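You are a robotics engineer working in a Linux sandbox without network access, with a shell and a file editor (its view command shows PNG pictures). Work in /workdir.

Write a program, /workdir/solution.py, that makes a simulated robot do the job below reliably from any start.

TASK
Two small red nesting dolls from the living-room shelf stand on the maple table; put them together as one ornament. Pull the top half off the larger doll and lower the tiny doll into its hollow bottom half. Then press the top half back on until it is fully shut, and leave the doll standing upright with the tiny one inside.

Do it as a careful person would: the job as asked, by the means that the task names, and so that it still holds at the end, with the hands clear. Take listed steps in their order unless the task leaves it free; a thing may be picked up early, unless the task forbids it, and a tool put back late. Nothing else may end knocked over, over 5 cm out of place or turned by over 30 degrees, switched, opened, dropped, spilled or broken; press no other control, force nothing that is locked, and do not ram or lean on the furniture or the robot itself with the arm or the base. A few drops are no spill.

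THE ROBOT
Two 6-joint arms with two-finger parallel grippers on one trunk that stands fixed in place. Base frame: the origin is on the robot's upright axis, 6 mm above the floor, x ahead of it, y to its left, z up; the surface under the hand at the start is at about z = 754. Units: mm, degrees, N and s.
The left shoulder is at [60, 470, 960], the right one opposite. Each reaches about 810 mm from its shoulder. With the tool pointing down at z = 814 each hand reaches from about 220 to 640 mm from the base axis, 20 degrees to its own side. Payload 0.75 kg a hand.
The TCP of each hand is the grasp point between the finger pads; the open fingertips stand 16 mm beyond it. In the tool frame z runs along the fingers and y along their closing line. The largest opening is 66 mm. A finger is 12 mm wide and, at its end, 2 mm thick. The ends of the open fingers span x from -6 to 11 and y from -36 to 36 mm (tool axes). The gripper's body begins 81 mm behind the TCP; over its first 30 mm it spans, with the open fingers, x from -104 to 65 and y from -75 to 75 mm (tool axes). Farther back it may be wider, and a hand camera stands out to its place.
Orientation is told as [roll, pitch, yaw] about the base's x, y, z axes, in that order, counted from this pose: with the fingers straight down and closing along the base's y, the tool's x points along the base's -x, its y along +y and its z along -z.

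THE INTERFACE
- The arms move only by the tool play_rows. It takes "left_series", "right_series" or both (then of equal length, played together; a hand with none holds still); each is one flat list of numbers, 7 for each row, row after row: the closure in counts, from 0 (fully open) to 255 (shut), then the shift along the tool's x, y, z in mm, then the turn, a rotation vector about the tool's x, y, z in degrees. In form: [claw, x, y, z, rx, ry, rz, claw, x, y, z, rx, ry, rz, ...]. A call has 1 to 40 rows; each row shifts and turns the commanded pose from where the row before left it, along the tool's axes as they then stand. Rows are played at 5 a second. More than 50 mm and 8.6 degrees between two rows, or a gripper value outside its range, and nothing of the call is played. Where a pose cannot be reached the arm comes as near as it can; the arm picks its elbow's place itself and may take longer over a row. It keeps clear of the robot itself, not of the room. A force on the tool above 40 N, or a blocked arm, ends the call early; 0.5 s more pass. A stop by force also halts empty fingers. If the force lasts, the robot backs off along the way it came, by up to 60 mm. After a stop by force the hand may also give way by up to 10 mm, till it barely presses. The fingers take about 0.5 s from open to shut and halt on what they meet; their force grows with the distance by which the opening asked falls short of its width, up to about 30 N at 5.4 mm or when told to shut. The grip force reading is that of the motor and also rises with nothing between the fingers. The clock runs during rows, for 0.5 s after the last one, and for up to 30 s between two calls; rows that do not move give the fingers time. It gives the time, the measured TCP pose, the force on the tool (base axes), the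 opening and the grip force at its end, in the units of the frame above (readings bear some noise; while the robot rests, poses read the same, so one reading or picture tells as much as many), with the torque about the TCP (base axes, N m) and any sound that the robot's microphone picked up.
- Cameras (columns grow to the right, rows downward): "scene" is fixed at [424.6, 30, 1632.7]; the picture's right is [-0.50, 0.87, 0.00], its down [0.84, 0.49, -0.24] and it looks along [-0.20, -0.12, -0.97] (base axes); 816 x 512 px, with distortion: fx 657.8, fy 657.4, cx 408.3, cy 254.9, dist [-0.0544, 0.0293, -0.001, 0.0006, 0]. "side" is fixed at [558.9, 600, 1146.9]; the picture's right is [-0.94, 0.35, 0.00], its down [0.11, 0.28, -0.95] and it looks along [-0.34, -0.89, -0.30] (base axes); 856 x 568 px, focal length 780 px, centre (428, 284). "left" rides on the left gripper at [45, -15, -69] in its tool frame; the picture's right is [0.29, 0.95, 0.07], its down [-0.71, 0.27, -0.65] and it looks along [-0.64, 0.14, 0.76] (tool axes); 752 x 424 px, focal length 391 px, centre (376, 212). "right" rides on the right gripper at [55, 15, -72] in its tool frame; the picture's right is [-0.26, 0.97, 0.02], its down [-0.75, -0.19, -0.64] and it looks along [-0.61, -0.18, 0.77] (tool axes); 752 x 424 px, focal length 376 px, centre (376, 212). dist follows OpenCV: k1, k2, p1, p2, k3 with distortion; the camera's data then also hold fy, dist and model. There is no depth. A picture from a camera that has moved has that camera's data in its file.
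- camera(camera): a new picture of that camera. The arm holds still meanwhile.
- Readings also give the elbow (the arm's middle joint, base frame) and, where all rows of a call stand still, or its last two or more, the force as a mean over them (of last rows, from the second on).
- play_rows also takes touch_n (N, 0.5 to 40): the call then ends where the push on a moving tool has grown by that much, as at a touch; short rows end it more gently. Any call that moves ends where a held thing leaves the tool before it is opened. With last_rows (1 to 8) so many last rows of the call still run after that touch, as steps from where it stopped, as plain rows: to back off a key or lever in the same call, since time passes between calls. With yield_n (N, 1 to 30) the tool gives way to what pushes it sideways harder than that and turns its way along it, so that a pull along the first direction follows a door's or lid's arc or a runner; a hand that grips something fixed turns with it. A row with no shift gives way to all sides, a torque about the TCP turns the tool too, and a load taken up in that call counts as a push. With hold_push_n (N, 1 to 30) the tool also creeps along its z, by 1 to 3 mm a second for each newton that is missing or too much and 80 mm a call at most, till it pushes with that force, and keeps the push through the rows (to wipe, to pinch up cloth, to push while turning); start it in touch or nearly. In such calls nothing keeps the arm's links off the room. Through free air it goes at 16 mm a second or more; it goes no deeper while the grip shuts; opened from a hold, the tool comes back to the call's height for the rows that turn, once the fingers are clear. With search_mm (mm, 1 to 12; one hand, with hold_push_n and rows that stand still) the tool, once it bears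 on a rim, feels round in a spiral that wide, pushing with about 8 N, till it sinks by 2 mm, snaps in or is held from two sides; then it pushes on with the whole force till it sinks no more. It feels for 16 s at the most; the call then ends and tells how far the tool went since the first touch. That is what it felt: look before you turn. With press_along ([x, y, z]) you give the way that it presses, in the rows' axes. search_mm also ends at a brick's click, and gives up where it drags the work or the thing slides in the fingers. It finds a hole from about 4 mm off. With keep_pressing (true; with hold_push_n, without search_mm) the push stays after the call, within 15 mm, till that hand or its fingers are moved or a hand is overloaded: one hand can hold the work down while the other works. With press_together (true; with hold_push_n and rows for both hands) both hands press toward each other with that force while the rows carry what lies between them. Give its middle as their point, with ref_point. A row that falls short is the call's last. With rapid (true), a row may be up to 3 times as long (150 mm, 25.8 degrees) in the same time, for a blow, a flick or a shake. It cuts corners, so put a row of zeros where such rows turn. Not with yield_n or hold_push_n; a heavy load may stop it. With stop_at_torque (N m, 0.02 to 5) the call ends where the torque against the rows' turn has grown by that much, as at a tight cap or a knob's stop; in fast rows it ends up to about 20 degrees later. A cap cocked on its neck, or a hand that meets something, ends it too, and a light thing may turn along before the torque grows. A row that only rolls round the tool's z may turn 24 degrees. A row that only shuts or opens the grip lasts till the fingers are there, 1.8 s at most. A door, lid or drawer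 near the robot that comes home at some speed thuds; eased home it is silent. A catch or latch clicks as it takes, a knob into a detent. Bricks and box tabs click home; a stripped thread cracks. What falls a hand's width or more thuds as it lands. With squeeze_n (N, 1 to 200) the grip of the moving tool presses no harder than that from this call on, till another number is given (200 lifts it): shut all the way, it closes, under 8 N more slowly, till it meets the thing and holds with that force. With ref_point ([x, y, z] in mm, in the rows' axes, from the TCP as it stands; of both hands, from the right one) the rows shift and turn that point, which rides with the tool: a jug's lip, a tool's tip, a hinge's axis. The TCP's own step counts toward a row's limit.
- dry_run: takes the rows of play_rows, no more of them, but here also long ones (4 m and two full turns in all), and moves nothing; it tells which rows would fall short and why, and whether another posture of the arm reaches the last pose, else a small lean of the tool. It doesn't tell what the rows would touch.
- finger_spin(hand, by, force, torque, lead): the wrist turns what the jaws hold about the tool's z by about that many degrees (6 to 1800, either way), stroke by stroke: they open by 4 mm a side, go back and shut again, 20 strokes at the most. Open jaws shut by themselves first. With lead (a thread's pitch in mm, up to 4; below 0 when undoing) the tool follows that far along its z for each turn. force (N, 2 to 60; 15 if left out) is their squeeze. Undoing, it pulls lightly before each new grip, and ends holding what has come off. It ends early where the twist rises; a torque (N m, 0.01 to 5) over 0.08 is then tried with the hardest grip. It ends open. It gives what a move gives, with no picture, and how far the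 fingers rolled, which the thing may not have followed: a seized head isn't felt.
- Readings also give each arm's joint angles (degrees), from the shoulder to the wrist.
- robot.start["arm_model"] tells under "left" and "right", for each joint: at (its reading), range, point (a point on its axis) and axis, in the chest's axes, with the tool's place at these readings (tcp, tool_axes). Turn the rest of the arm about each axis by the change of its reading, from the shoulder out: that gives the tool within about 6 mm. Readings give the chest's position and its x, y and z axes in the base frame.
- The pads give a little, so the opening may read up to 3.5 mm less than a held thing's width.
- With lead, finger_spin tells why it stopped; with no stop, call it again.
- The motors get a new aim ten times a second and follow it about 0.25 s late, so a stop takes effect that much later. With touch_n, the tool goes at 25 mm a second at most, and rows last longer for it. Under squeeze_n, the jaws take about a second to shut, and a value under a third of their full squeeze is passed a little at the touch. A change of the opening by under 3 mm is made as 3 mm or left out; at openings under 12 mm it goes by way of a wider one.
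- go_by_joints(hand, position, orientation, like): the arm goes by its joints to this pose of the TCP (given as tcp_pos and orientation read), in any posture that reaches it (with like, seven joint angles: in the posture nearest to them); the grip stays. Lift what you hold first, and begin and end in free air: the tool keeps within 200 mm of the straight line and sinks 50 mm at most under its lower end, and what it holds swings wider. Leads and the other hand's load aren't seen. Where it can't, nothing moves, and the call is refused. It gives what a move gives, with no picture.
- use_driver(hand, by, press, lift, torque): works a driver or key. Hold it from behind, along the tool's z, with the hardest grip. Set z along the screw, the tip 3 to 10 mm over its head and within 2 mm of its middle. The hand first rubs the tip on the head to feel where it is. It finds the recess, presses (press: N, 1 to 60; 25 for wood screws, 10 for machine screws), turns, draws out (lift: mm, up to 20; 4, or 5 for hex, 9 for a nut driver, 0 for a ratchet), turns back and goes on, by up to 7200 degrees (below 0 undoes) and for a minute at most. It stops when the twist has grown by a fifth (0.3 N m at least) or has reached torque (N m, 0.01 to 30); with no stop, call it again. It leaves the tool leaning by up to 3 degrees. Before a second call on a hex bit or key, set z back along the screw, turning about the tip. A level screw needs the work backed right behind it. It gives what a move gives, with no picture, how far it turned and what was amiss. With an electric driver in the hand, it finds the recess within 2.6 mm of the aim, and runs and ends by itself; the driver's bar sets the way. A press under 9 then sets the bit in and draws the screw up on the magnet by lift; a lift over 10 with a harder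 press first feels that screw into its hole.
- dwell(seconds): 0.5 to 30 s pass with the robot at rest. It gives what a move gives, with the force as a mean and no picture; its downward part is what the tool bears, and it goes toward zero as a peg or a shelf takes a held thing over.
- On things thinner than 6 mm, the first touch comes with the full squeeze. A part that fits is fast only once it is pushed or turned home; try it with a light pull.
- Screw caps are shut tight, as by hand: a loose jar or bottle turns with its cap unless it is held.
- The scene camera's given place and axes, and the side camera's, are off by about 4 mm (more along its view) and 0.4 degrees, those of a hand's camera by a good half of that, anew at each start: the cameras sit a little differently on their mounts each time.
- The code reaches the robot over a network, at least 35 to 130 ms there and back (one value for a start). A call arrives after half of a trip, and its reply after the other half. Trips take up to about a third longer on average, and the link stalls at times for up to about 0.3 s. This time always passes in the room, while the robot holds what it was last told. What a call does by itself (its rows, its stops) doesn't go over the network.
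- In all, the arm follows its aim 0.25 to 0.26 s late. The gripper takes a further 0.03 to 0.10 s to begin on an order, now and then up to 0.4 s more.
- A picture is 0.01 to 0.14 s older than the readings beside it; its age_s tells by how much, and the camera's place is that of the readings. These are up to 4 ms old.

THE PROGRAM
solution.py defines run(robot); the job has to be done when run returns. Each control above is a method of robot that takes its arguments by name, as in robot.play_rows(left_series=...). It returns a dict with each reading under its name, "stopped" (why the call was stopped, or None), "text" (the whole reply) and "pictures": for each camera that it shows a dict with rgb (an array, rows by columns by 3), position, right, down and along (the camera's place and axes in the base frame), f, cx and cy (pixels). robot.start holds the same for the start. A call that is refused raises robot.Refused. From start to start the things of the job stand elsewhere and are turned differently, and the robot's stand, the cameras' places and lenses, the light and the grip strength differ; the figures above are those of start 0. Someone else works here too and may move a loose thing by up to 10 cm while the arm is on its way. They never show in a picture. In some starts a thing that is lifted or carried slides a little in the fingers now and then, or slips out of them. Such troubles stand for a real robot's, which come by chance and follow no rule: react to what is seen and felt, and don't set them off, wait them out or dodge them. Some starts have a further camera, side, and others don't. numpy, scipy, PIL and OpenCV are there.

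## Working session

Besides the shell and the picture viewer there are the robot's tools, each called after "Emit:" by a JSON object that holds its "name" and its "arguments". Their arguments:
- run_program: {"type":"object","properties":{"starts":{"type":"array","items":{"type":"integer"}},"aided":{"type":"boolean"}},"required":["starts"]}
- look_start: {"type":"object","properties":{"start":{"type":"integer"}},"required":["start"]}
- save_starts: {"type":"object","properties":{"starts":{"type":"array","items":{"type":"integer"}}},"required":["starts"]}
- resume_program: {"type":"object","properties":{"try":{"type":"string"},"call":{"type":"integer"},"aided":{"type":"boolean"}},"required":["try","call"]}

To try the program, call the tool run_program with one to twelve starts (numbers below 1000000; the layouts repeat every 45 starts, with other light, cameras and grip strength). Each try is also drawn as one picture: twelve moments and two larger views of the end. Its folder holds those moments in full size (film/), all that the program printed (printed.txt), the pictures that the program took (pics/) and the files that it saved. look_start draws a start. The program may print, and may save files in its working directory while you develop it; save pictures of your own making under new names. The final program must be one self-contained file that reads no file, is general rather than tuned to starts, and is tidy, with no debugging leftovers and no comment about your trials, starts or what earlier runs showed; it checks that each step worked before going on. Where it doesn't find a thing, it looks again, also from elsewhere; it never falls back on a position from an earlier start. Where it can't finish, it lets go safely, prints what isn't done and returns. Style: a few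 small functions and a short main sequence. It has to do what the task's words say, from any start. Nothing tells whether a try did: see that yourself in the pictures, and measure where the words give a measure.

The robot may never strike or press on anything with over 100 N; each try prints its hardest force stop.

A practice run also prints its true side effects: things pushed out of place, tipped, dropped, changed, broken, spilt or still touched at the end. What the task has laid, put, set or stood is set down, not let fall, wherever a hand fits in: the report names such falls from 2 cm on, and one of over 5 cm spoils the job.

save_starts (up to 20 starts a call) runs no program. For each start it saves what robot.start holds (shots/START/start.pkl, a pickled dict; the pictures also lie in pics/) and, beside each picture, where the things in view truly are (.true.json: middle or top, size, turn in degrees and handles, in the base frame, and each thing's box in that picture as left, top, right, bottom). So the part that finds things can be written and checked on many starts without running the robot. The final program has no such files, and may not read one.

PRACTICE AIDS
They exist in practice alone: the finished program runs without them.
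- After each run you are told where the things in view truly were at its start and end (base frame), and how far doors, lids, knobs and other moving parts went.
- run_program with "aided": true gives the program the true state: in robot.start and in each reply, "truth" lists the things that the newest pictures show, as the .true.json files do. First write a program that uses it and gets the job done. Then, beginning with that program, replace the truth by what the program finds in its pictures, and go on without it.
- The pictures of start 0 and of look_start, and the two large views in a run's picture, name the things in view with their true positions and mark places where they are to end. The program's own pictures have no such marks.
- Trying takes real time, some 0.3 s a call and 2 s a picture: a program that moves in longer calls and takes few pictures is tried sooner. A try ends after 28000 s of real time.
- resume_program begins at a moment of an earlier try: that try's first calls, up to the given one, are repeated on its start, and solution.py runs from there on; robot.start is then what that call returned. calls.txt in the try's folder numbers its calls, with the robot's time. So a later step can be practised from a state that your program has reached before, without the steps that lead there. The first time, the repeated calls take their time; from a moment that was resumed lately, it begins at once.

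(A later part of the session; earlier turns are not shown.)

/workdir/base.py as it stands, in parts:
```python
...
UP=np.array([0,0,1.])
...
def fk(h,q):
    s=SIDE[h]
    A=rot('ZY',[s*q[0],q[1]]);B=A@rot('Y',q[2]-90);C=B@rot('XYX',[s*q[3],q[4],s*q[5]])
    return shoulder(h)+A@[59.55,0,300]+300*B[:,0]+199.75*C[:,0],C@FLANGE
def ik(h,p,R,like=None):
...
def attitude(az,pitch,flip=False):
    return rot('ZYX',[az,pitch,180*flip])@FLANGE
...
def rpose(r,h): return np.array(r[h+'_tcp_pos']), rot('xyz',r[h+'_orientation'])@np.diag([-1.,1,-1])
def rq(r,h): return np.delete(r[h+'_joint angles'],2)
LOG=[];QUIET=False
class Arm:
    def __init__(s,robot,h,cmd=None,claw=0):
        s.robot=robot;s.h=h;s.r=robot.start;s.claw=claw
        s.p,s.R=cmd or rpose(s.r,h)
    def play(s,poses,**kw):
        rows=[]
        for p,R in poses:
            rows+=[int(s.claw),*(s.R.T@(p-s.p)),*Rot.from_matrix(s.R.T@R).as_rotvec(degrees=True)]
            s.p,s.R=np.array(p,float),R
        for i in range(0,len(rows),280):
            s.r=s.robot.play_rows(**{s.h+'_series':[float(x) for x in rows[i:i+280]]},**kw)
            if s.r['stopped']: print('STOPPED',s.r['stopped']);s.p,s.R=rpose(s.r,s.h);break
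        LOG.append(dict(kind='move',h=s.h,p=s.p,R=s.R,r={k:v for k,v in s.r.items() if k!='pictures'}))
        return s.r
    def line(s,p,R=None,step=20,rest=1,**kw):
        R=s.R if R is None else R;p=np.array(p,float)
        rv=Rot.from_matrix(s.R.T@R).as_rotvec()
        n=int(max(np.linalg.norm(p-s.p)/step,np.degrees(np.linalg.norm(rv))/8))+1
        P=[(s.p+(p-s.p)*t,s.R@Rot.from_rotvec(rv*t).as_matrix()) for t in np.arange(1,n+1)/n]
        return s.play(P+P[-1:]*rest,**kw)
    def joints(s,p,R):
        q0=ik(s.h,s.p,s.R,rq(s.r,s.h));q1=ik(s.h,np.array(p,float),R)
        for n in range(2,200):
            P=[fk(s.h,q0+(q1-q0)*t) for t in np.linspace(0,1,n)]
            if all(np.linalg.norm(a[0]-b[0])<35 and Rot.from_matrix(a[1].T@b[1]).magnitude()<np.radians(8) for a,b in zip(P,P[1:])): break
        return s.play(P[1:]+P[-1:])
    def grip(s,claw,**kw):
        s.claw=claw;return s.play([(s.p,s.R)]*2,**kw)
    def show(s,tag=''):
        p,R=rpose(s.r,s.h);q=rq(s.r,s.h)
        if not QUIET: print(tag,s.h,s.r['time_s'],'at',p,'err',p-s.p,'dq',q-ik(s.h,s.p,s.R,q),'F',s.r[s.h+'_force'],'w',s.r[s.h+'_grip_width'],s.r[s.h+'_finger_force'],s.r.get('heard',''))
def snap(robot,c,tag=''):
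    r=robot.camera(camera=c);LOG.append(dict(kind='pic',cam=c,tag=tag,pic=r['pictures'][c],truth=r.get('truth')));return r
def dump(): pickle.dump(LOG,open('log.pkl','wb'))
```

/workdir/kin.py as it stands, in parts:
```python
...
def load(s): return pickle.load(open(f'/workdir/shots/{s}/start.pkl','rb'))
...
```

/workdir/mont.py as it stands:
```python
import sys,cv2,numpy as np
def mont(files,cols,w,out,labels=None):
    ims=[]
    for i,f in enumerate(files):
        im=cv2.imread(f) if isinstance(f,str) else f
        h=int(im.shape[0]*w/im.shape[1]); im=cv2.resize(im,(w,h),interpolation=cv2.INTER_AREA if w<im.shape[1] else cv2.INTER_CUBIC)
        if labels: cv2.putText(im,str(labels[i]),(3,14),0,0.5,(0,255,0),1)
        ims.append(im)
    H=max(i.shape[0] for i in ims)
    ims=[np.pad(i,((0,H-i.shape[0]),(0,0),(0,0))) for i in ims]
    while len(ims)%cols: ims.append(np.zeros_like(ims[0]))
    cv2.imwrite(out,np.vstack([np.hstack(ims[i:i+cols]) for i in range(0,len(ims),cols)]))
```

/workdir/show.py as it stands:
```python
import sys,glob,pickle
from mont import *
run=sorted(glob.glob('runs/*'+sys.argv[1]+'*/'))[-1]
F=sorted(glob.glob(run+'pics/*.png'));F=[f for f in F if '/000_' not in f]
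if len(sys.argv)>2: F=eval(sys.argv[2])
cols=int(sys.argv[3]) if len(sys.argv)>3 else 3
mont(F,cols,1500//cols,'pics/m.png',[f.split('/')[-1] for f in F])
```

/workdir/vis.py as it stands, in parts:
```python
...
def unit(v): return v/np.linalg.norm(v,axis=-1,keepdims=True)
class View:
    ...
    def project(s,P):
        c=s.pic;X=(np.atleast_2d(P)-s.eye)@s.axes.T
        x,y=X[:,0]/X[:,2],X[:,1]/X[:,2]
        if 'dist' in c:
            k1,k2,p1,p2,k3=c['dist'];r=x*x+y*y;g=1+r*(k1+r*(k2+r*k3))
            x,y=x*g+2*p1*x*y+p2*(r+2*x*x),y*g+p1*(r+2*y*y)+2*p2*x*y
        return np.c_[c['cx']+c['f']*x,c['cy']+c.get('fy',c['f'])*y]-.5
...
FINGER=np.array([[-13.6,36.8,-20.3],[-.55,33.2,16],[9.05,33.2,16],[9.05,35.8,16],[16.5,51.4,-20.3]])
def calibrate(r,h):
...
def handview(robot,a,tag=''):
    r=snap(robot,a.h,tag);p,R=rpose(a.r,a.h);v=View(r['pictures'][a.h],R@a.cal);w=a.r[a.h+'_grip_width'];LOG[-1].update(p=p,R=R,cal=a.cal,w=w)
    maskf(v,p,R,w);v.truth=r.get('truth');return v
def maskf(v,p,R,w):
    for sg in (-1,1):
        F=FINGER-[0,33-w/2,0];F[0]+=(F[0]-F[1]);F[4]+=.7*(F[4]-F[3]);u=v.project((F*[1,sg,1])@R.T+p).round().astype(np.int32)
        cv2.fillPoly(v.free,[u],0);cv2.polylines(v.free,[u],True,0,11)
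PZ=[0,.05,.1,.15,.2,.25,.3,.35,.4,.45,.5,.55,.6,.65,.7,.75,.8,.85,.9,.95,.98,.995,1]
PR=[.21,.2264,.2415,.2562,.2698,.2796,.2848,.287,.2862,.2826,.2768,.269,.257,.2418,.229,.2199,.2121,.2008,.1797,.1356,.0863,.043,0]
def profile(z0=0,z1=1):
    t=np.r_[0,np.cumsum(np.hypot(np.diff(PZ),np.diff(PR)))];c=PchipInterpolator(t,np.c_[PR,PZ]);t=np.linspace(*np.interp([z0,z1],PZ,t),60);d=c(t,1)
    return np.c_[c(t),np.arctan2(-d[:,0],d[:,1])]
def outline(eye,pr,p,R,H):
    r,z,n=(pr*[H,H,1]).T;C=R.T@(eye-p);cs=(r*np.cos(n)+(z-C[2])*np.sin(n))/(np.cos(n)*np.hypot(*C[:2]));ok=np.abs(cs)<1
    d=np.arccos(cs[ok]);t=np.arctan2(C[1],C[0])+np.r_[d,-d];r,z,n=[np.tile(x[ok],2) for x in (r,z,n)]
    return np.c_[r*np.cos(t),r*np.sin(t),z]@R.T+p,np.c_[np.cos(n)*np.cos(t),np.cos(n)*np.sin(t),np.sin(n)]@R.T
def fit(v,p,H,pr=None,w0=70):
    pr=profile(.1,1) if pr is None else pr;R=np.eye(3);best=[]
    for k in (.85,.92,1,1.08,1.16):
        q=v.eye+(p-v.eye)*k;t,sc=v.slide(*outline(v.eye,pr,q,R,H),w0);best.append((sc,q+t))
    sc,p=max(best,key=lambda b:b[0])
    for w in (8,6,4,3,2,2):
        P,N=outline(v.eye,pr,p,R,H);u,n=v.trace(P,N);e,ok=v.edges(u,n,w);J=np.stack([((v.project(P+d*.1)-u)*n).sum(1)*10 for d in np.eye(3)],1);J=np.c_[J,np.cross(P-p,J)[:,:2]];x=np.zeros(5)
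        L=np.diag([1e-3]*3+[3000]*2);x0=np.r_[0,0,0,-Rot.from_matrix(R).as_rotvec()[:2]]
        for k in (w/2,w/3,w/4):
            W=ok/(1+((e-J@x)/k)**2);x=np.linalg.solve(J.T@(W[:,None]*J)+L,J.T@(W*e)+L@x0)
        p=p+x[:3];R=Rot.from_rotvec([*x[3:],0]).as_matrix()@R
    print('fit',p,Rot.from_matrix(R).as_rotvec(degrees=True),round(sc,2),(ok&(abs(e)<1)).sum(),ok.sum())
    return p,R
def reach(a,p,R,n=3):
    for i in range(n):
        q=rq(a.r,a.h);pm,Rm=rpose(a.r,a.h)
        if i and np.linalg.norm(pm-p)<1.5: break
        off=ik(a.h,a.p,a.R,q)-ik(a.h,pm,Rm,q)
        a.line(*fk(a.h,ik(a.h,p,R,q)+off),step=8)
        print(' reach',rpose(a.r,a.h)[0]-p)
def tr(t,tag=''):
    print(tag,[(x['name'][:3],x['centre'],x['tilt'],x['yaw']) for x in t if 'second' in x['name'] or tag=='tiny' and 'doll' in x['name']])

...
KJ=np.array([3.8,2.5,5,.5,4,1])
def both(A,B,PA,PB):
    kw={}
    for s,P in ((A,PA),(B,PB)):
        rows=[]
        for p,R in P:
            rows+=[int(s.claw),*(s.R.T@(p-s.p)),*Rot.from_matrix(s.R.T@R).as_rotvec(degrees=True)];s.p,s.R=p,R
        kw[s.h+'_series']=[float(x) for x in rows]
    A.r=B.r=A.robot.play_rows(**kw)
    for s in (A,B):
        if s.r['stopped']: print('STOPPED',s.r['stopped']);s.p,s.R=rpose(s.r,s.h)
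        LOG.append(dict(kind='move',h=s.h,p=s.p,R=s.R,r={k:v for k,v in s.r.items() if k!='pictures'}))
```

```bash
cd /workdir && python - <<'EOF'
s=open('base.py').read()
i=s.index('LOG=[]')
s=s[:i]+'''LOG=[];QUIET=False
BAND=np.array([.15,1.15,.36,.17,.23,.15]);SAG=np.array([0,-.55,.06,-.12,-.28,0])
class Arm:
    def __init__(s,robot,h,claw=0):
        s.robot=robot;s.h=h;s.r=robot.start;s.claw=claw;s.sag=SAG.copy()
        s.p,s.R=rpose(s.r,h)
    @property
    def q(s): return ik(s.h,*rpose(s.r,s.h),rq(s.r,s.h))
    @property
    def pos(s): return rpose(s.r,s.h)[0]
    @property
    def axes(s): return rpose(s.r,s.h)[1]
    def rows(s,poses):
        rows=[]
        for p,R in poses:
            t=np.round(s.R.T@(p-s.p),1);r=np.round(Rot.from_matrix(s.R.T@R).as_rotvec(degrees=True),2)
            rows+=[int(s.claw),*t.tolist(),*r.tolist()]
            s.p,s.R=s.p+s.R@t,s.R@Rot.from_rotvec(r,degrees=True).as_matrix()
        return rows
    def note(s,r):
        s.r=r
        if r['stopped']: print('STOPPED',r['stopped']);s.p,s.R=rpose(r,s.h)
        LOG.append(dict(kind='move',h=s.h,p=s.p,R=s.R,r={k:v for k,v in r.items() if k!='pictures'}))
    def play(s,poses,**kw):
        for i in range(0,len(poses),40):
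            s.note(s.robot.play_rows(**{s.h+'_series':s.rows(poses[i:i+40])},**kw))
            if s.r.get('heard'): print('HEARD',s.r['heard'])
            if s.r['stopped']: break
        return s.r
    def path(s,c,step=35):
        q0=ik(s.h,s.p,s.R,c)
        for n in range(2,400):
            P=[fk(s.h,q0+(c-q0)*t) for t in np.linspace(0,1,n)]
            if all(np.linalg.norm(a[0]-b[0])<step and Rot.from_matrix(a[1].T@b[1]).magnitude()<np.radians(8) for a,b in zip(P,P[1:])): break
        return P[1:]+P[-1:]
    def joints(s,p,R,step=35): return s.step(ik(s.h,np.array(p,float),R)-s.q,step)
    def step(s,d,step=10,**kw):
        q=s.q;c=q+d+s.sag+BAND*np.tanh(d/.05);s.play(s.path(c,step),**kw);m=s.q-q
        ok=(abs(m)>.06)&(m*d>0)|(abs(d)>.06)
        s.sag+=np.where(ok,.35*np.clip(d-m,-.5,.5),0)
    def reach(s,p,R,tol=.7,n=6,mode=1,step=10):
        E=[]
        for i in range(n):
            e=p-s.pos;q=s.q
            if i: E.append(round(float(np.linalg.norm(e)),1))
            if i and np.linalg.norm(e)<tol: break
            if i==0 or mode==0 or np.linalg.norm(e)>5: d=ik(s.h,p,R,q)-q
            else:
                W=np.array([.5,0,.7,1,1,0]);J=np.array([fk(s.h,q+x)[0]-fk(s.h,q)[0] for x in np.eye(6)*.1]).T*10*W
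                d=W*(J.T@np.linalg.solve(J@J.T+.3*np.eye(3),e))*(1 if mode==1 else .7)
            s.step(d,step)
        else: E.append(round(float(np.linalg.norm(p-s.pos)),1))
        return E
    def grip(s,claw,**kw):
        s.claw=claw;return s.play([(s.p,s.R)]*2,**kw)
    def show(s,tag=''):
        print(tag,s.h,s.r['time_s'],'at',s.pos,'F',s.r[s.h+'_force'],'w',s.r[s.h+'_grip_width'],s.r[s.h+'_finger_force'])
def snap(robot,c,tag=''):
    r=robot.camera(camera=c);LOG.append(dict(kind='pic',cam=c,tag=tag,pic=r['pictures'][c],truth=r.get('truth')));return r
def dump(): pickle.dump(LOG,open('log.pkl','wb'))
def both(A,B,PA,PB,**kw):
    r=A.robot.play_rows(**{A.h+'_series':A.rows(PA),B.h+'_series':B.rows(PB)},**kw);A.note(r);B.note(r)
'''
open('base.py','w').write(s)
v=open('vis.py').read()
v=v[:v.index('def reach')]+v[v.index('def tr(t'):v.index('def both')]
open('vis.py','w').write(v)
EOF
cat > e.py <<'EOF'
def run(robot):
    L=Arm(robot,'left');R=Arm(robot,'right');rng=np.random.default_rng(1)
    for a,p,A in ((L,[450,170,900],attitude(-95,37)),(R,[450,-80,900],attitude(45,55))):
        a.joints(p,A);res={0:[],1:[],2:[]}
        for i in range(30):
            res[i%3].append(a.reach(p+rng.uniform(-12,12,3),A,.5,6,i%3))
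        for k in res: print(a.h,k,res[k])
        print(a.sag)
    dump()
EOF
cat base.py vis.py e.py > solution.py
```

```text
(no output)
```

Emit:
{"name": "run_program", "arguments": {"starts": [4,6], "aided": true}}

```text
start 4: the program ran to its end; ended at 330 s after 306 calls; force stops 0; side effects: none; picture: runs/014_start4/film.png
truly, at the start (base frame, mm): second smallest nesting doll middle [442.0, 8.0, 766.0], turned 79.0 degrees; smallest nesting doll middle [458.0, -85.0, 770.0], turned -151.0 degrees; top of the second smallest nesting doll middle [442.0, 8.0, 791.0], turned 79.0 degrees; tea timer middle [671.0, 129.0, 815.0], turned 90.0 degrees; poetry book middle [620.0, -387.0, 785.0], turned 89.0 degrees
truly, at the end (base frame, mm): second smallest nesting doll middle [442.0, 8.0, 766.0], turned 79.0 degrees; smallest nesting doll middle [458.0, -85.0, 770.0], turned -151.0 degrees; top of the second smallest nesting doll middle [442.0, 8.0, 791.0], turned 79.0 degrees; tea timer middle [671.0, 129.0, 815.0], turned 90.0 degrees; tumbler middle [660.0, 329.0, 798.0], turned 32.0 degrees; mug middle [662.0, 426.0, 800.0], turned -150.0 degrees; poetry book middle [620.0, -387.0, 785.0], turned 89.0 degrees; travel book middle [620.0, -387.0, 764.0], turned 102.0 degrees; teaspoon middle [753.0, 356.0, 759.0], turned 88.0 degrees; mug middle [629.0, 550.0, 800.0], turned 107.0 degrees; sugar bowl lid middle [847.0, 279.0, 828.0], turned 112.0 degrees; wooden tray middle [872.0, -69.0, 783.0], turned 85.0 degrees; sugar bowl middle [847.0, 279.0, 785.0], turned 112.0 degrees
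left 0 [[2.6, 1.8, 2.1, 1.7, 1.5, 0.3], [2.0, 0.8, 2.4, 1.5, 0.9, 1.3], [2.2, 1.6, 1.3, 1.2, 1.0, 0.1], [2.5, 2.0, 2.6, 3.3, 1.7, 1.1], [2.0, 3.1, 1.8, 0.9, 2.0, 0.9], [1.3, 0.7, 0.9, 1.4, 1.3, 0.7], [2.8, 1.3, 1.5, 1.0, 0.9, 2.7], [2.3, 1.1, 0.2], [2.3, 1.3, 0.6, 1.2, 0.4], [2.0, 1.6, 1.8, 0.7, 1.0, 1.3]]
left 1 [[3.7, 1.2, 0.7, 0.6, 0.4], [3.1, 1.1, 1.0, 0.7, 0.7, 1.1], [2.0, 1.1, 1.1, 1.1, 1.1, 1.4], [2.1, 1.7, 1.4, 1.1, 1.0, 1.0], [2.6, 1.2, 0.8, 0.8, 1.1, 1.1], [3.0, 1.7, 1.2, 1.0, 0.7, 2.0], [3.0, 0.9, 0.9, 1.2, 1.4, 1.0], [3.3, 0.4], [2.3, 1.2, 0.7, 0.7, 0.5, 0.5], [2.0, 2.1, 1.7, 1.0, 1.0, 1.0]]
left 2 [[3.5, 2.6, 1.8, 1.0, 1.0, 1.0], [1.8, 0.8, 0.8, 0.8, 0.8, 0.8], [2.2, 1.0, 0.9, 1.4, 0.7, 0.8], [1.1, 1.2, 1.2, 0.7, 0.3], [1.8, 1.2, 0.8, 0.8, 0.8, 0.8], [1.8, 1.2, 0.7, 0.9, 1.0, 1.0], [3.1, 0.8, 0.8, 0.8, 0.8, 0.8], [3.9, 1.5, 1.4, 1.1, 1.1, 1.0], [2.1, 2.1, 1.1, 1.0, 0.9, 0.5], [1.7, 0.6, 0.4]]
[ 0.09 -0.54  0.09 -0.16 -0.3   0.12]
right 0 [[1.0, 0.4], [1.8, 0.9, 0.8, 0.8, 0.6, 3.0], [1.5, 1.0, 0.6, 0.8, 0.8, 0.5], [0.9, 0.4], [1.7, 1.2, 1.2, 1.0, 0.8, 2.4], [1.7, 1.8, 1.7, 1.6, 1.0, 0.5], [2.6, 1.2, 0.4], [1.2, 0.6, 0.8, 1.6, 0.7, 1.2], [4.6, 1.4, 0.7, 2.6, 2.3, 0.6], [1.1, 0.7, 1.1, 0.8, 1.4, 1.6]]
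right 1 [[1.2, 0.7, 0.3], [2.8, 0.6, 0.9, 0.7, 0.7, 0.7], [3.7, 3.0, 0.4], [0.7, 0.9, 0.2], [1.3, 0.9, 1.2, 0.3], [1.1, 1.9, 0.3], [1.4, 2.0, 0.9, 0.6, 0.5, 0.5], [1.9, 0.9, 0.8, 2.3, 0.4], [0.4], [1.2, 3.1, 0.9, 0.2]]
right 2 [[1.3, 0.7, 0.4], [1.7, 1.5, 1.5, 1.1, 1.1, 1.1], [1.0, 0.8, 0.8, 0.8, 0.8, 0.8], [1.5, 1.3, 0.3], [1.6, 1.2, 1.1, 1.2, 1.2, 1.2], [1.7, 1.6, 0.8, 0.8, 0.9, 0.9], [1.2, 0.8, 0.8, 0.8, 0.8, 0.7], [0.6, 0.8, 1.0, 1.3, 0.6, 0.6], [1.6, 0.7, 1.2, 0.3], [1.0, 2.9, 2.5, 0.5]]
[-0.06 -0.39 -0.   -0.06 -0.26  0.08]

start 6: the program ran to its end; ended at 303 s after 285 calls; force stops 0; side effects: none; picture: runs/014_start6/film.png
truly, at the start (base frame, mm): second smallest nesting doll middle [473.0, 72.0, 766.0], turned 84.0 degrees; smallest nesting doll middle [381.0, 7.0, 770.0], turned -143.0 degrees; top of the second smallest nesting doll middle [473.0, 72.0, 793.0], turned 84.0 degrees; poetry book middle [618.0, -256.0, 784.0], turned 119.0 degrees; travel book middle [618.0, -256.0, 763.0], turned 132.0 degrees; tumbler middle [575.0, 430.0, 797.0], turned 47.0 degrees
truly, at the end (base frame, mm): second smallest nesting doll middle [473.0, 72.0, 766.0], turned 84.0 degrees; smallest nesting doll middle [381.0, 7.0, 770.0], turned -143.0 degrees; top of the second smallest nesting doll middle [473.0, 72.0, 793.0], turned 84.0 degrees; poetry book middle [618.0, -256.0, 784.0], turned 119.0 degrees; travel book middle [618.0, -256.0, 763.0], turned 132.0 degrees; tumbler middle [575.0, 430.0, 797.0], turned 47.0 degrees; tea timer middle [732.0, 273.0, 814.0], turned 88.0 degrees
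left 0 [[1.2, 1.6, 1.7, 1.7, 1.6, 1.4], [1.6, 1.4, 0.6, 1.8, 0.9, 0.4], [2.0, 0.3], [1.0, 0.8, 1.3, 1.0, 0.6, 0.4], [1.1, 1.5, 0.4], [3.5, 1.9, 0.7, 0.4], [1.7, 1.4, 3.0, 1.7, 1.7, 0.6], [3.2, 1.4, 1.1, 0.3], [1.7, 1.3, 0.9, 0.7, 0.2], [1.2, 0.3]]
left 1 [[3.3, 2.8, 2.0, 1.2, 0.2], [2.1, 0.9, 0.6, 0.6, 0.6, 0.7], [2.2, 0.6, 0.6, 0.6, 0.4], [1.2, 1.0, 1.0, 1.0, 0.5, 0.4], [2.3, 0.8, 0.8, 0.8, 0.6, 0.3], [1.7, 1.2, 0.6, 0.6, 0.2], [1.2, 2.0, 1.4, 1.4, 1.4, 0.2], [2.6, 1.7, 0.9, 1.5, 0.8, 0.8], [1.9, 1.9, 1.9, 0.5, 1.0, 0.5], [1.8, 1.6, 0.9, 1.7, 1.7, 1.1]]
left 2 [[0.6, 0.6, 0.6, 0.6, 0.6, 0.6], [1.8, 1.2, 1.2, 0.9, 0.9, 0.9], [4.0, 2.6, 0.9, 0.1], [1.6, 0.7, 0.9, 0.9, 0.5, 0.8], [1.3, 1.4, 0.9, 0.6, 0.5], [0.6, 0.7, 0.3], [2.7, 2.2, 0.8, 0.6, 0.5, 0.5], [0.7, 0.2], [1.4, 0.8, 0.9, 1.0, 0.4], [1.2, 0.8, 0.8, 0.7, 0.7, 0.7]]
[-0.02 -0.67 -0.01 -0.2  -0.02  0.17]
right 0 [[1.4, 1.4, 0.9, 0.9, 1.5, 1.2], [1.8, 0.2], [0.6, 1.1, 0.7, 0.6, 0.7, 0.1], [1.7, 0.9, 0.5], [0.7, 3.2, 2.5, 0.2], [1.6, 1.1, 0.9, 0.9, 0.9, 1.1], [0.8, 0.4], [1.0, 0.3], [2.8, 0.5], [1.2, 1.2, 1.1, 0.8, 0.8, 0.9]]
right 1 [[1.8, 0.3], [1.3, 0.9, 1.3, 1.2, 0.8, 1.1], [0.6, 1.1, 0.9, 0.8, 0.2], [0.9, 1.6, 0.9, 0.6, 0.2], [2.0, 1.5, 0.7, 0.4], [1.5, 2.4, 0.8, 1.8, 1.6, 0.5], [1.0, 1.7, 1.6, 2.0, 0.7, 1.2], [1.3, 1.5, 1.4, 0.7, 1.0, 0.5], [1.9, 0.4], [0.5, 0.8, 0.3]]
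right 2 [[2.8, 2.0, 1.4, 1.8, 1.3, 2.0], [1.2, 1.1, 0.9, 0.9, 0.9, 0.9], [2.3, 1.4, 1.4, 1.4, 0.6, 1.4], [0.2], [0.8, 0.9, 1.9, 0.8, 0.5, 0.6], [1.7, 1.0, 0.2], [1.6, 0.8, 0.8, 0.8, 0.8, 0.8], [2.2, 1.5, 1.6, 1.6, 0.8, 0.3], [1.2, 1.5, 0.4], [1.8, 1.4, 1.0, 0.7, 1.1, 0.2]]
[ 0.   -0.3  -0.16 -0.17 -0.12  0.4 ]
```

```bash
cd /workdir && python - <<'EOF'
s=open('base.py').read()
i=s.index('    def reach');j=s.index('    def grip')
s=s[:i]+'''    def reach(s,p,R,tol=.9,n=7,step=10):
        gain=1
        for i in range(n):
            e=p-s.pos;q=s.q;was=s.pos
            if i and np.linalg.norm(e)<tol: break
            if i==0 or np.linalg.norm(e)>5: d=ik(s.h,p,R,q)-q
            else:
                W=np.array([.5,0,.7,1,1,0]);J=np.array([fk(s.h,q+x)[0]-fk(s.h,q)[0] for x in np.eye(6)*.1]).T*10*W
                d=W*(J.T@np.linalg.solve(J@J.T+.3*np.eye(3),e*gain))
            s.step(d,step);gain=gain+.5 if i and np.linalg.norm(s.pos-was)<.25 else 1
        return s.pos-p
'''+s[j:]
open('base.py','w').write(s)
EOF
cat >> vis.py <<'EOF'
def g(p,R,h,pad,D=np.eye(3),past=0): return (p+D@(UP*h-R@np.array(pad,float)+past*unit(R[:,2]*[1,1,0])),D@R)
def true_start(robot):
    t={x['name'][:3]:x for x in robot.start['truth']};d=np.r_[t['sec']['centre'][:2],t['sec']['foot_top_z'][0]];H=t['top']['foot_top_z'][1]-d[2]
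    return d,np.r_[t['sma']['centre'][:2],d[2]],H
EOF
cat > e.py <<'EOF'
def run(robot):
    d,_,H=true_start(robot);print(H)
    B=Arm(robot,'left',claw=50);B.cal=calibrate(robot.start,B.h)
    RB=attitude(-45,50)
    B.joints(*g(d,RB,.6*H,[-18,0,60]));p,D=fit(handview(robot,B),d,H)
    RB=attitude(-45,85)
    B.reach(*g(p,RB,H,[4,0,26],D),2);p,_=fit(handview(robot,B),p,H,w0=25)
    out=[]
    for z in np.arange(H-3,14,-1.5):
        e=B.reach(*g(p,RB,z,[4,0,16],D))
        w=B.grip(255,squeeze_n=6)['left_grip_width'];w2=B.grip(255,squeeze_n=200)['left_grip_width'] if z<.8*H else 0;B.grip(80)
        out.append((z+e[2],w,w2,2*H*np.interp((z+e[2]-.4)/H,PZ,PR)))
    print(np.array(out).round(1));tr(handview(robot,B).truth)
    dump()
EOF
cat base.py vis.py e.py > solution.py
```

```text
(no output)
```

Emit:
{"name": "run_program", "arguments": {"starts": [6], "aided": true}}

```text
start 6: the program ran to its end; ended at 417 s after 248 calls; force stops 61, the hardest at 52 N; side effects: the hand isn't clear of nesting doll; picture: runs/015_start6/film.png
truly, at the start (base frame, mm): second smallest nesting doll middle [473.0, 72.0, 766.0], turned 84.0 degrees; smallest nesting doll middle [381.0, 7.0, 770.0], turned -143.0 degrees; top of the second smallest nesting doll middle [473.0, 72.0, 793.0], turned 84.0 degrees; poetry book middle [618.0, -256.0, 784.0], turned 119.0 degrees; travel book middle [618.0, -256.0, 763.0], turned 132.0 degrees; tumbler middle [575.0, 430.0, 797.0], turned 47.0 degrees
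truly, at the end (base frame, mm): second smallest nesting doll middle [465.0, 87.0, 766.0], turned 103.0 degrees; smallest nesting doll middle [381.0, 7.0, 770.0], turned -143.0 degrees; top of the second smallest nesting doll middle [465.0, 87.0, 793.0], turned 103.0 degrees; tea timer middle [732.0, 273.0, 814.0], turned 88.0 degrees; travel book middle [618.0, -256.0, 763.0], turned 132.0 degrees; poetry book middle [618.0, -256.0, 784.0], turned 119.0 degrees; tumbler middle [575.0, 430.0, 797.0], turned 47.0 degrees; wooden tray middle [908.0, 25.0, 782.0], turned 87.0 degrees
the readings are from after the stop); the commanded pose is now the measured one
STOPPED stopped in row 12 (left hand): the force on the tool passed its limit at 40 N (the readings are from after the stop); the commanded pose is now the measured one
STOPPED stopped in row 11 (left hand): the force on the tool passed its limit at 40 N (the readings are from after the stop); the commanded pose is now the measured one
STOPPED stopped in row 10 (left hand): the force on the tool passed its limit at 44 N (the readings are from after the stop); the commanded pose is now the measured one
STOPPED stopped in row 9 (left hand): the force on the tool passed its limit at 40 N (the readings are from after the stop); the commanded pose is now the measured one
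STOPPED stopped in row 11 (left hand): the force on the tool passed its limit at 40 N (the readings are from after the stop); the commanded pose is now the measured one
STOPPED stopped in row 12 (left hand): the force on the tool passed its limit at 40 N (the readings are from after the stop); the commanded pose is now the measured one
STOPPED stopped in row 10 (left hand): the force on the tool passed its limit at 40 N (the readings are from after the stop); the commanded pose is now the measured one
STOPPED stopped in row 12 (left hand): the force on the tool passed its limit at 40 N (the readings are from after the stop); the commanded pose is now the measured one
STOPPED stopped in row 12 (left hand): the force on the tool passed its limit at 40 N (the readings are from after the stop); the commanded pose is now the measured one
STOPPED stopped in row 12 (left hand): the force on the tool passed its limit at 41 N (the readings are from after the stop); the commanded pose is now the measured one
[[55.9  0.   0.  14.3]
 [55.   0.   0.  16.6]
 [54.1  0.   0.  18.2]
 [50.1  1.   0.  22.9]
 [49.7  0.   0.  23.3]
 [47.2  0.   0.  24.4]
 [46.2  0.7  0.7 24.8]
 [47.5  0.   0.  24.3]
 [43.1  0.   0.  25.8]
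 [42.8  0.7  0.7 25.9]
 [39.3  0.3  0.3 27.4]
 [37.3  0.   0.  28.5]
 [37.1  0.3  0.3 28.7]
 [35.7  0.   0.  29.5]
 [34.1  0.   0.  30.3]
 [34.1  0.   0.  30.3]
 [33.6  0.   0.  30.6]
 [33.6  9.9  0.  30.6]
 [33.6 35.4  0.  30.6]
 [34.3  0.   0.  30.3]
 [34.4  0.   0.  30.2]
 [34.2  0.   0.  30.3]
 [34.3  0.   0.  30.3]
 [34.5  0.   0.  30.2]
 [34.4  0.   0.  30.2]
 [34.4  0.   0.  30.2]
 [33.9  0.   0.  30.5]
 [34.1  0.   0.  30.4]]
 [('sec', [465.0, 87.0, 766.0], 0, 103.0), ('top', [465.0, 87.0, 793.0], 0, 103.0)]
```

```bash
cd /workdir && head -8 runs/015_start6/printed.txt | cut -c1-200; python show.py 015_start6 'F+[run+"film/"+sorted(__import__("os").listdir(run+"film"))[k] for k in (1,4,10)]' 3
```

```text
58.0
fit [479.99  77.8  753.14] [-2.88  1.91  0.  ] 0.71 112 114
fit [481.14  59.59 718.28] [-0.14 -0.16  0.01] 0.26 32 62
STOPPED stopped in row 1 (left hand): the force on the tool passed its limit at 40 N (the readings are from after the stop); the commanded pose is now the measured one
STOPPED stopped in row 2 (left hand): the force on the tool passed its limit at 40 N (the readings are from after the stop); the commanded pose is now the measured one
STOPPED stopped in row 8 (left hand): the force on the tool passed its limit at 40 N (the readings are from after the stop); the commanded pose is now the measured one
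STOPPED stopped in row 8 (left hand): the force on the tool passed its limit at 40 N (the readings are from after the stop); the commanded pose is now the measured one
STOPPED stopped in row 8 (left hand): the force on the tool passed its limit at 40 N (the readings are from after the stop); the commanded pose is now the measured one
```

View /workdir/pics/m.png

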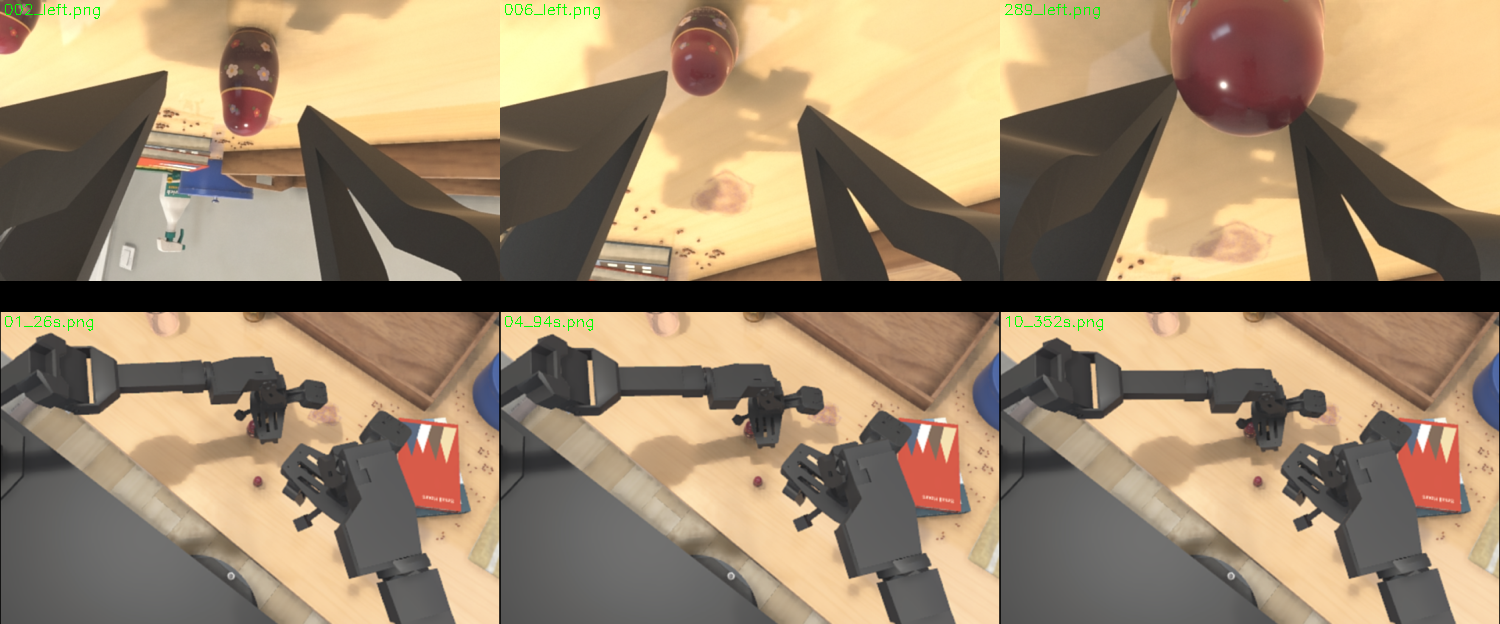

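```bash
cd /workdir && python - <<'EOF'
v=open('vis.py').read()
v=v.replace("    return p,R\ndef tr","    if sc<.45: dump();raise Exception('bad fit')\n    return p,R\ndef tr")
open('vis.py','w').write(v)
s=open('base.py').read()
s=s.replace("print('STOPPED',r['stopped']);","print('STOPPED',r['stopped'][:90]);")
s=s.replace("            s.step(d,step);gain=","            s.step(d,step)\n            if s.r['stopped']: dump();raise Exception('stop')\n            gain=")
open('base.py','w').write(s)
EOF
sed -i 's/,w0=25//' e.py; cat base.py vis.py e.py > solution.py
```

```text
(no output)
```

Emit:
{"name": "run_program", "arguments": {"starts": [6], "aided": true}}

```text
start 6: the program ran to its end; ended at 295 s after 225 calls; force stops 0; side effects: nesting doll tipped; nesting doll was pushed out of place; picture: runs/016_start6/film.png
truly, at the start (base frame, mm): second smallest nesting doll middle [473.0, 72.0, 766.0], turned 84.0 degrees; smallest nesting doll middle [381.0, 7.0, 770.0], turned -143.0 degrees; top of the second smallest nesting doll middle [473.0, 72.0, 793.0], turned 84.0 degrees; poetry book middle [618.0, -256.0, 784.0], turned 119.0 degrees; travel book middle [618.0, -256.0, 763.0], turned 132.0 degrees; tumbler middle [575.0, 430.0, 797.0], turned 47.0 degrees
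truly, at the end (base frame, mm): second smallest nesting doll middle [345.0, 87.0, 768.0], turned 144.0 degrees; smallest nesting doll middle [381.0, 7.0, 770.0], turned -143.0 degrees; top of the second smallest nesting doll middle [330.0, 65.0, 768.0], turned 144.0 degrees; tea timer middle [732.0, 273.0, 814.0], turned 88.0 degrees; poetry book middle [618.0, -256.0, 784.0], turned 119.0 degrees; travel book middle [618.0, -256.0, 763.0], turned 132.0 degrees; tumbler middle [575.0, 430.0, 797.0], turned 47.0 degrees; wooden tray middle [908.0, 25.0, 782.0], turned 87.0 degrees
58.0
fit [479.82  77.87 753.17] [-3.    1.95  0.01] 0.71 113 114
fit [472.25  61.28 747.8 ] [-2.39  1.33 -0.01] 0.53 62 92
STOPPED stopped in row 2 (left hand): the held thing left the tool; the commanded pose is now the 
[[56.2 19.7  0.  13.4]
 [53.6 20.1  0.  19.1]
 [51.8 19.4  0.  21.5]
 [50.8 23.1  0.  22.4]
 [52.7  0.   0.  20.7]
 [48.9 22.8  0.  23.7]
 [45.3 25.2 24.5 25.1]
 [44.4 21.4  0.  25.4]
 [42.4  0.   0.  26.1]
 [42.7  0.   0.  25.9]
 [41.7  0.   0.  26.3]
 [38.9  0.   0.  27.6]
 [36.6  0.   0.  29. ]
 [35.3  0.7  0.7 29.8]
 [36.3  0.   0.  29.2]
 [33.9  0.   0.  30.5]
 [31.2  0.   0.  31.6]
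 [29.4  0.   0.  32.1]
 [27.8  0.   0.  32.5]
 [28.8  0.7  0.7 32.3]
 [25.3  0.   0.  33. ]
 [24.6  0.   0.  33.1]
 [21.1  0.   0.  33.3]
 [20.9  0.   0.  33.3]
 [19.4  0.   0.  33.2]
 [20.4  0.   0.  33.3]
 [14.4  0.   0.  32.3]
 [14.6  0.   0.  32.3]]
 [('sec', [345.0, 87.0, 768.0], 91, 144.0), ('top', [330.0, 65.0, 768.0], 91, 144.0)]
```

```bash
cd /workdir && ls runs/016_start6/film; cat > ov.py <<'EOF'
exec(open('base.py').read());exec(open('vis.py').read())
from mont import mont
def draw(v,pts,col=(0,255,0)):
    im=v.rgb[...,::-1].copy();im=cv2.resize(im,None,fx=2,fy=2,interpolation=cv2.INTER_CUBIC)
    for P in pts:
        for u in v.project(P): cv2.circle(im,tuple(map(int,np.round(u*2+.5))),1,col,-1)
    return im
def hv(m):
    v=View(m['pic'],m['R']@m['cal']);maskf(v,m['p'],m['R'],m['w']);return v
if __name__=='__main__':
    LOG=pickle.load(open('runs/016_start6/log.pkl','rb'));ims=[]
    for m in [m for m in LOG if m['kind']=='pic'][:2]:
        v=hv(m);p,R=fit(v,np.array([475,70,751.]),58);print(m['cal'])
        F=np.vstack([((FINGER-[0,33-m['w']/2,0])*[1,s,1])@m['R'].T+m['p'] for s in (1,-1)])
        ims.append(draw(v,[outline(v.eye,profile(),p,R,58)[0],F])[:600,300:1100])
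    import glob
    ims+=[cv2.imread(f)[100:340,250:570] for f in sorted(glob.glob('runs/016_start6/film/*'))[1:5]]
    mont(ims,3,600,'pics/m.png')
EOF
python ov.py
```

```text
00_0s.png
01_19s.png
02_43s.png
03_62s.png
04_79s.png
05_98s.png
06_126s.png
07_149s.png
08_175s.png
09_206s.png
10_254s.png
11_295s.png
fit [479.84  77.87 753.15] [-2.97  1.96  0.01] 0.72 113 114
[ 3.24 -0.82 -1.5 ]
fit [472.27  61.26 747.72] [-2.35  1.34 -0.01] 0.52 62 92
[ 3.24 -0.82 -1.5 ]
```

View /workdir/pics/m.png

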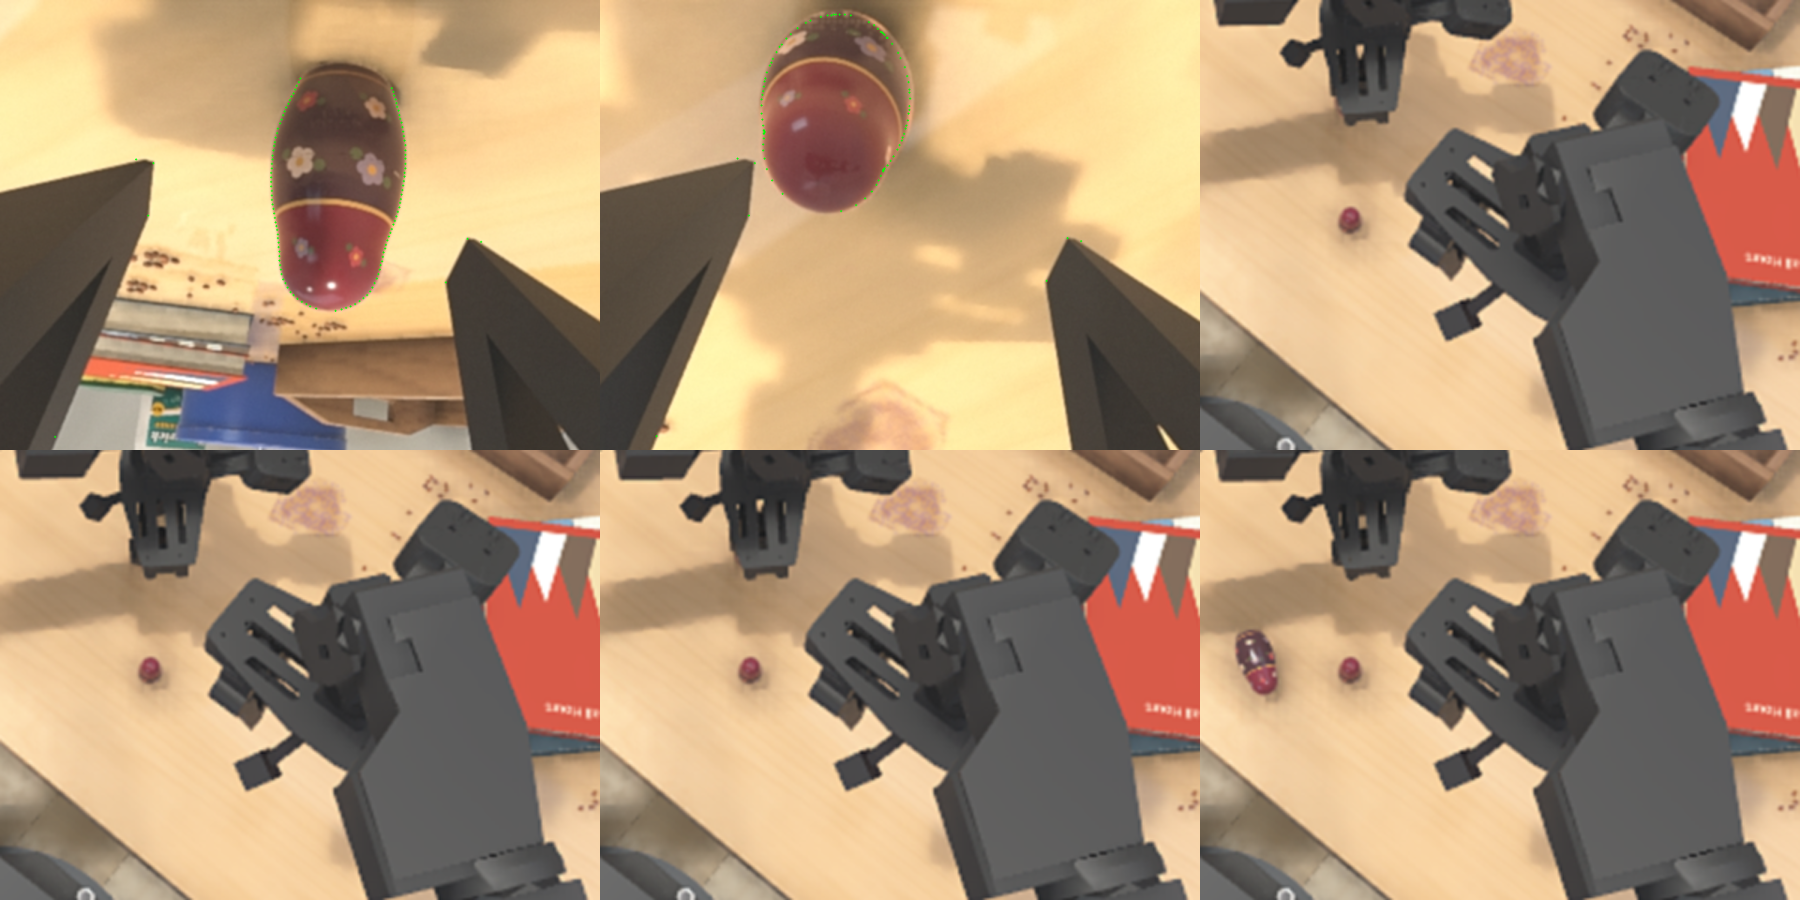

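```bash
cd /workdir && python -c "
from mont import *
a=cv2.imread('runs/010_start4/pics/038_left.png')[40:380,210:480][::-1,::-1]
b=cv2.imread('runs/010_start4/pics/039_right.png')[0:280,250:480][::-1,::-1]
c=cv2.imread('runs/010_start4/pics/030_right.png')[0:280,250:480][::-1,::-1]
mont([x.copy() for x in (a,b,c)],3,560,'pics/m.png')"
```

```text
(no output)
```

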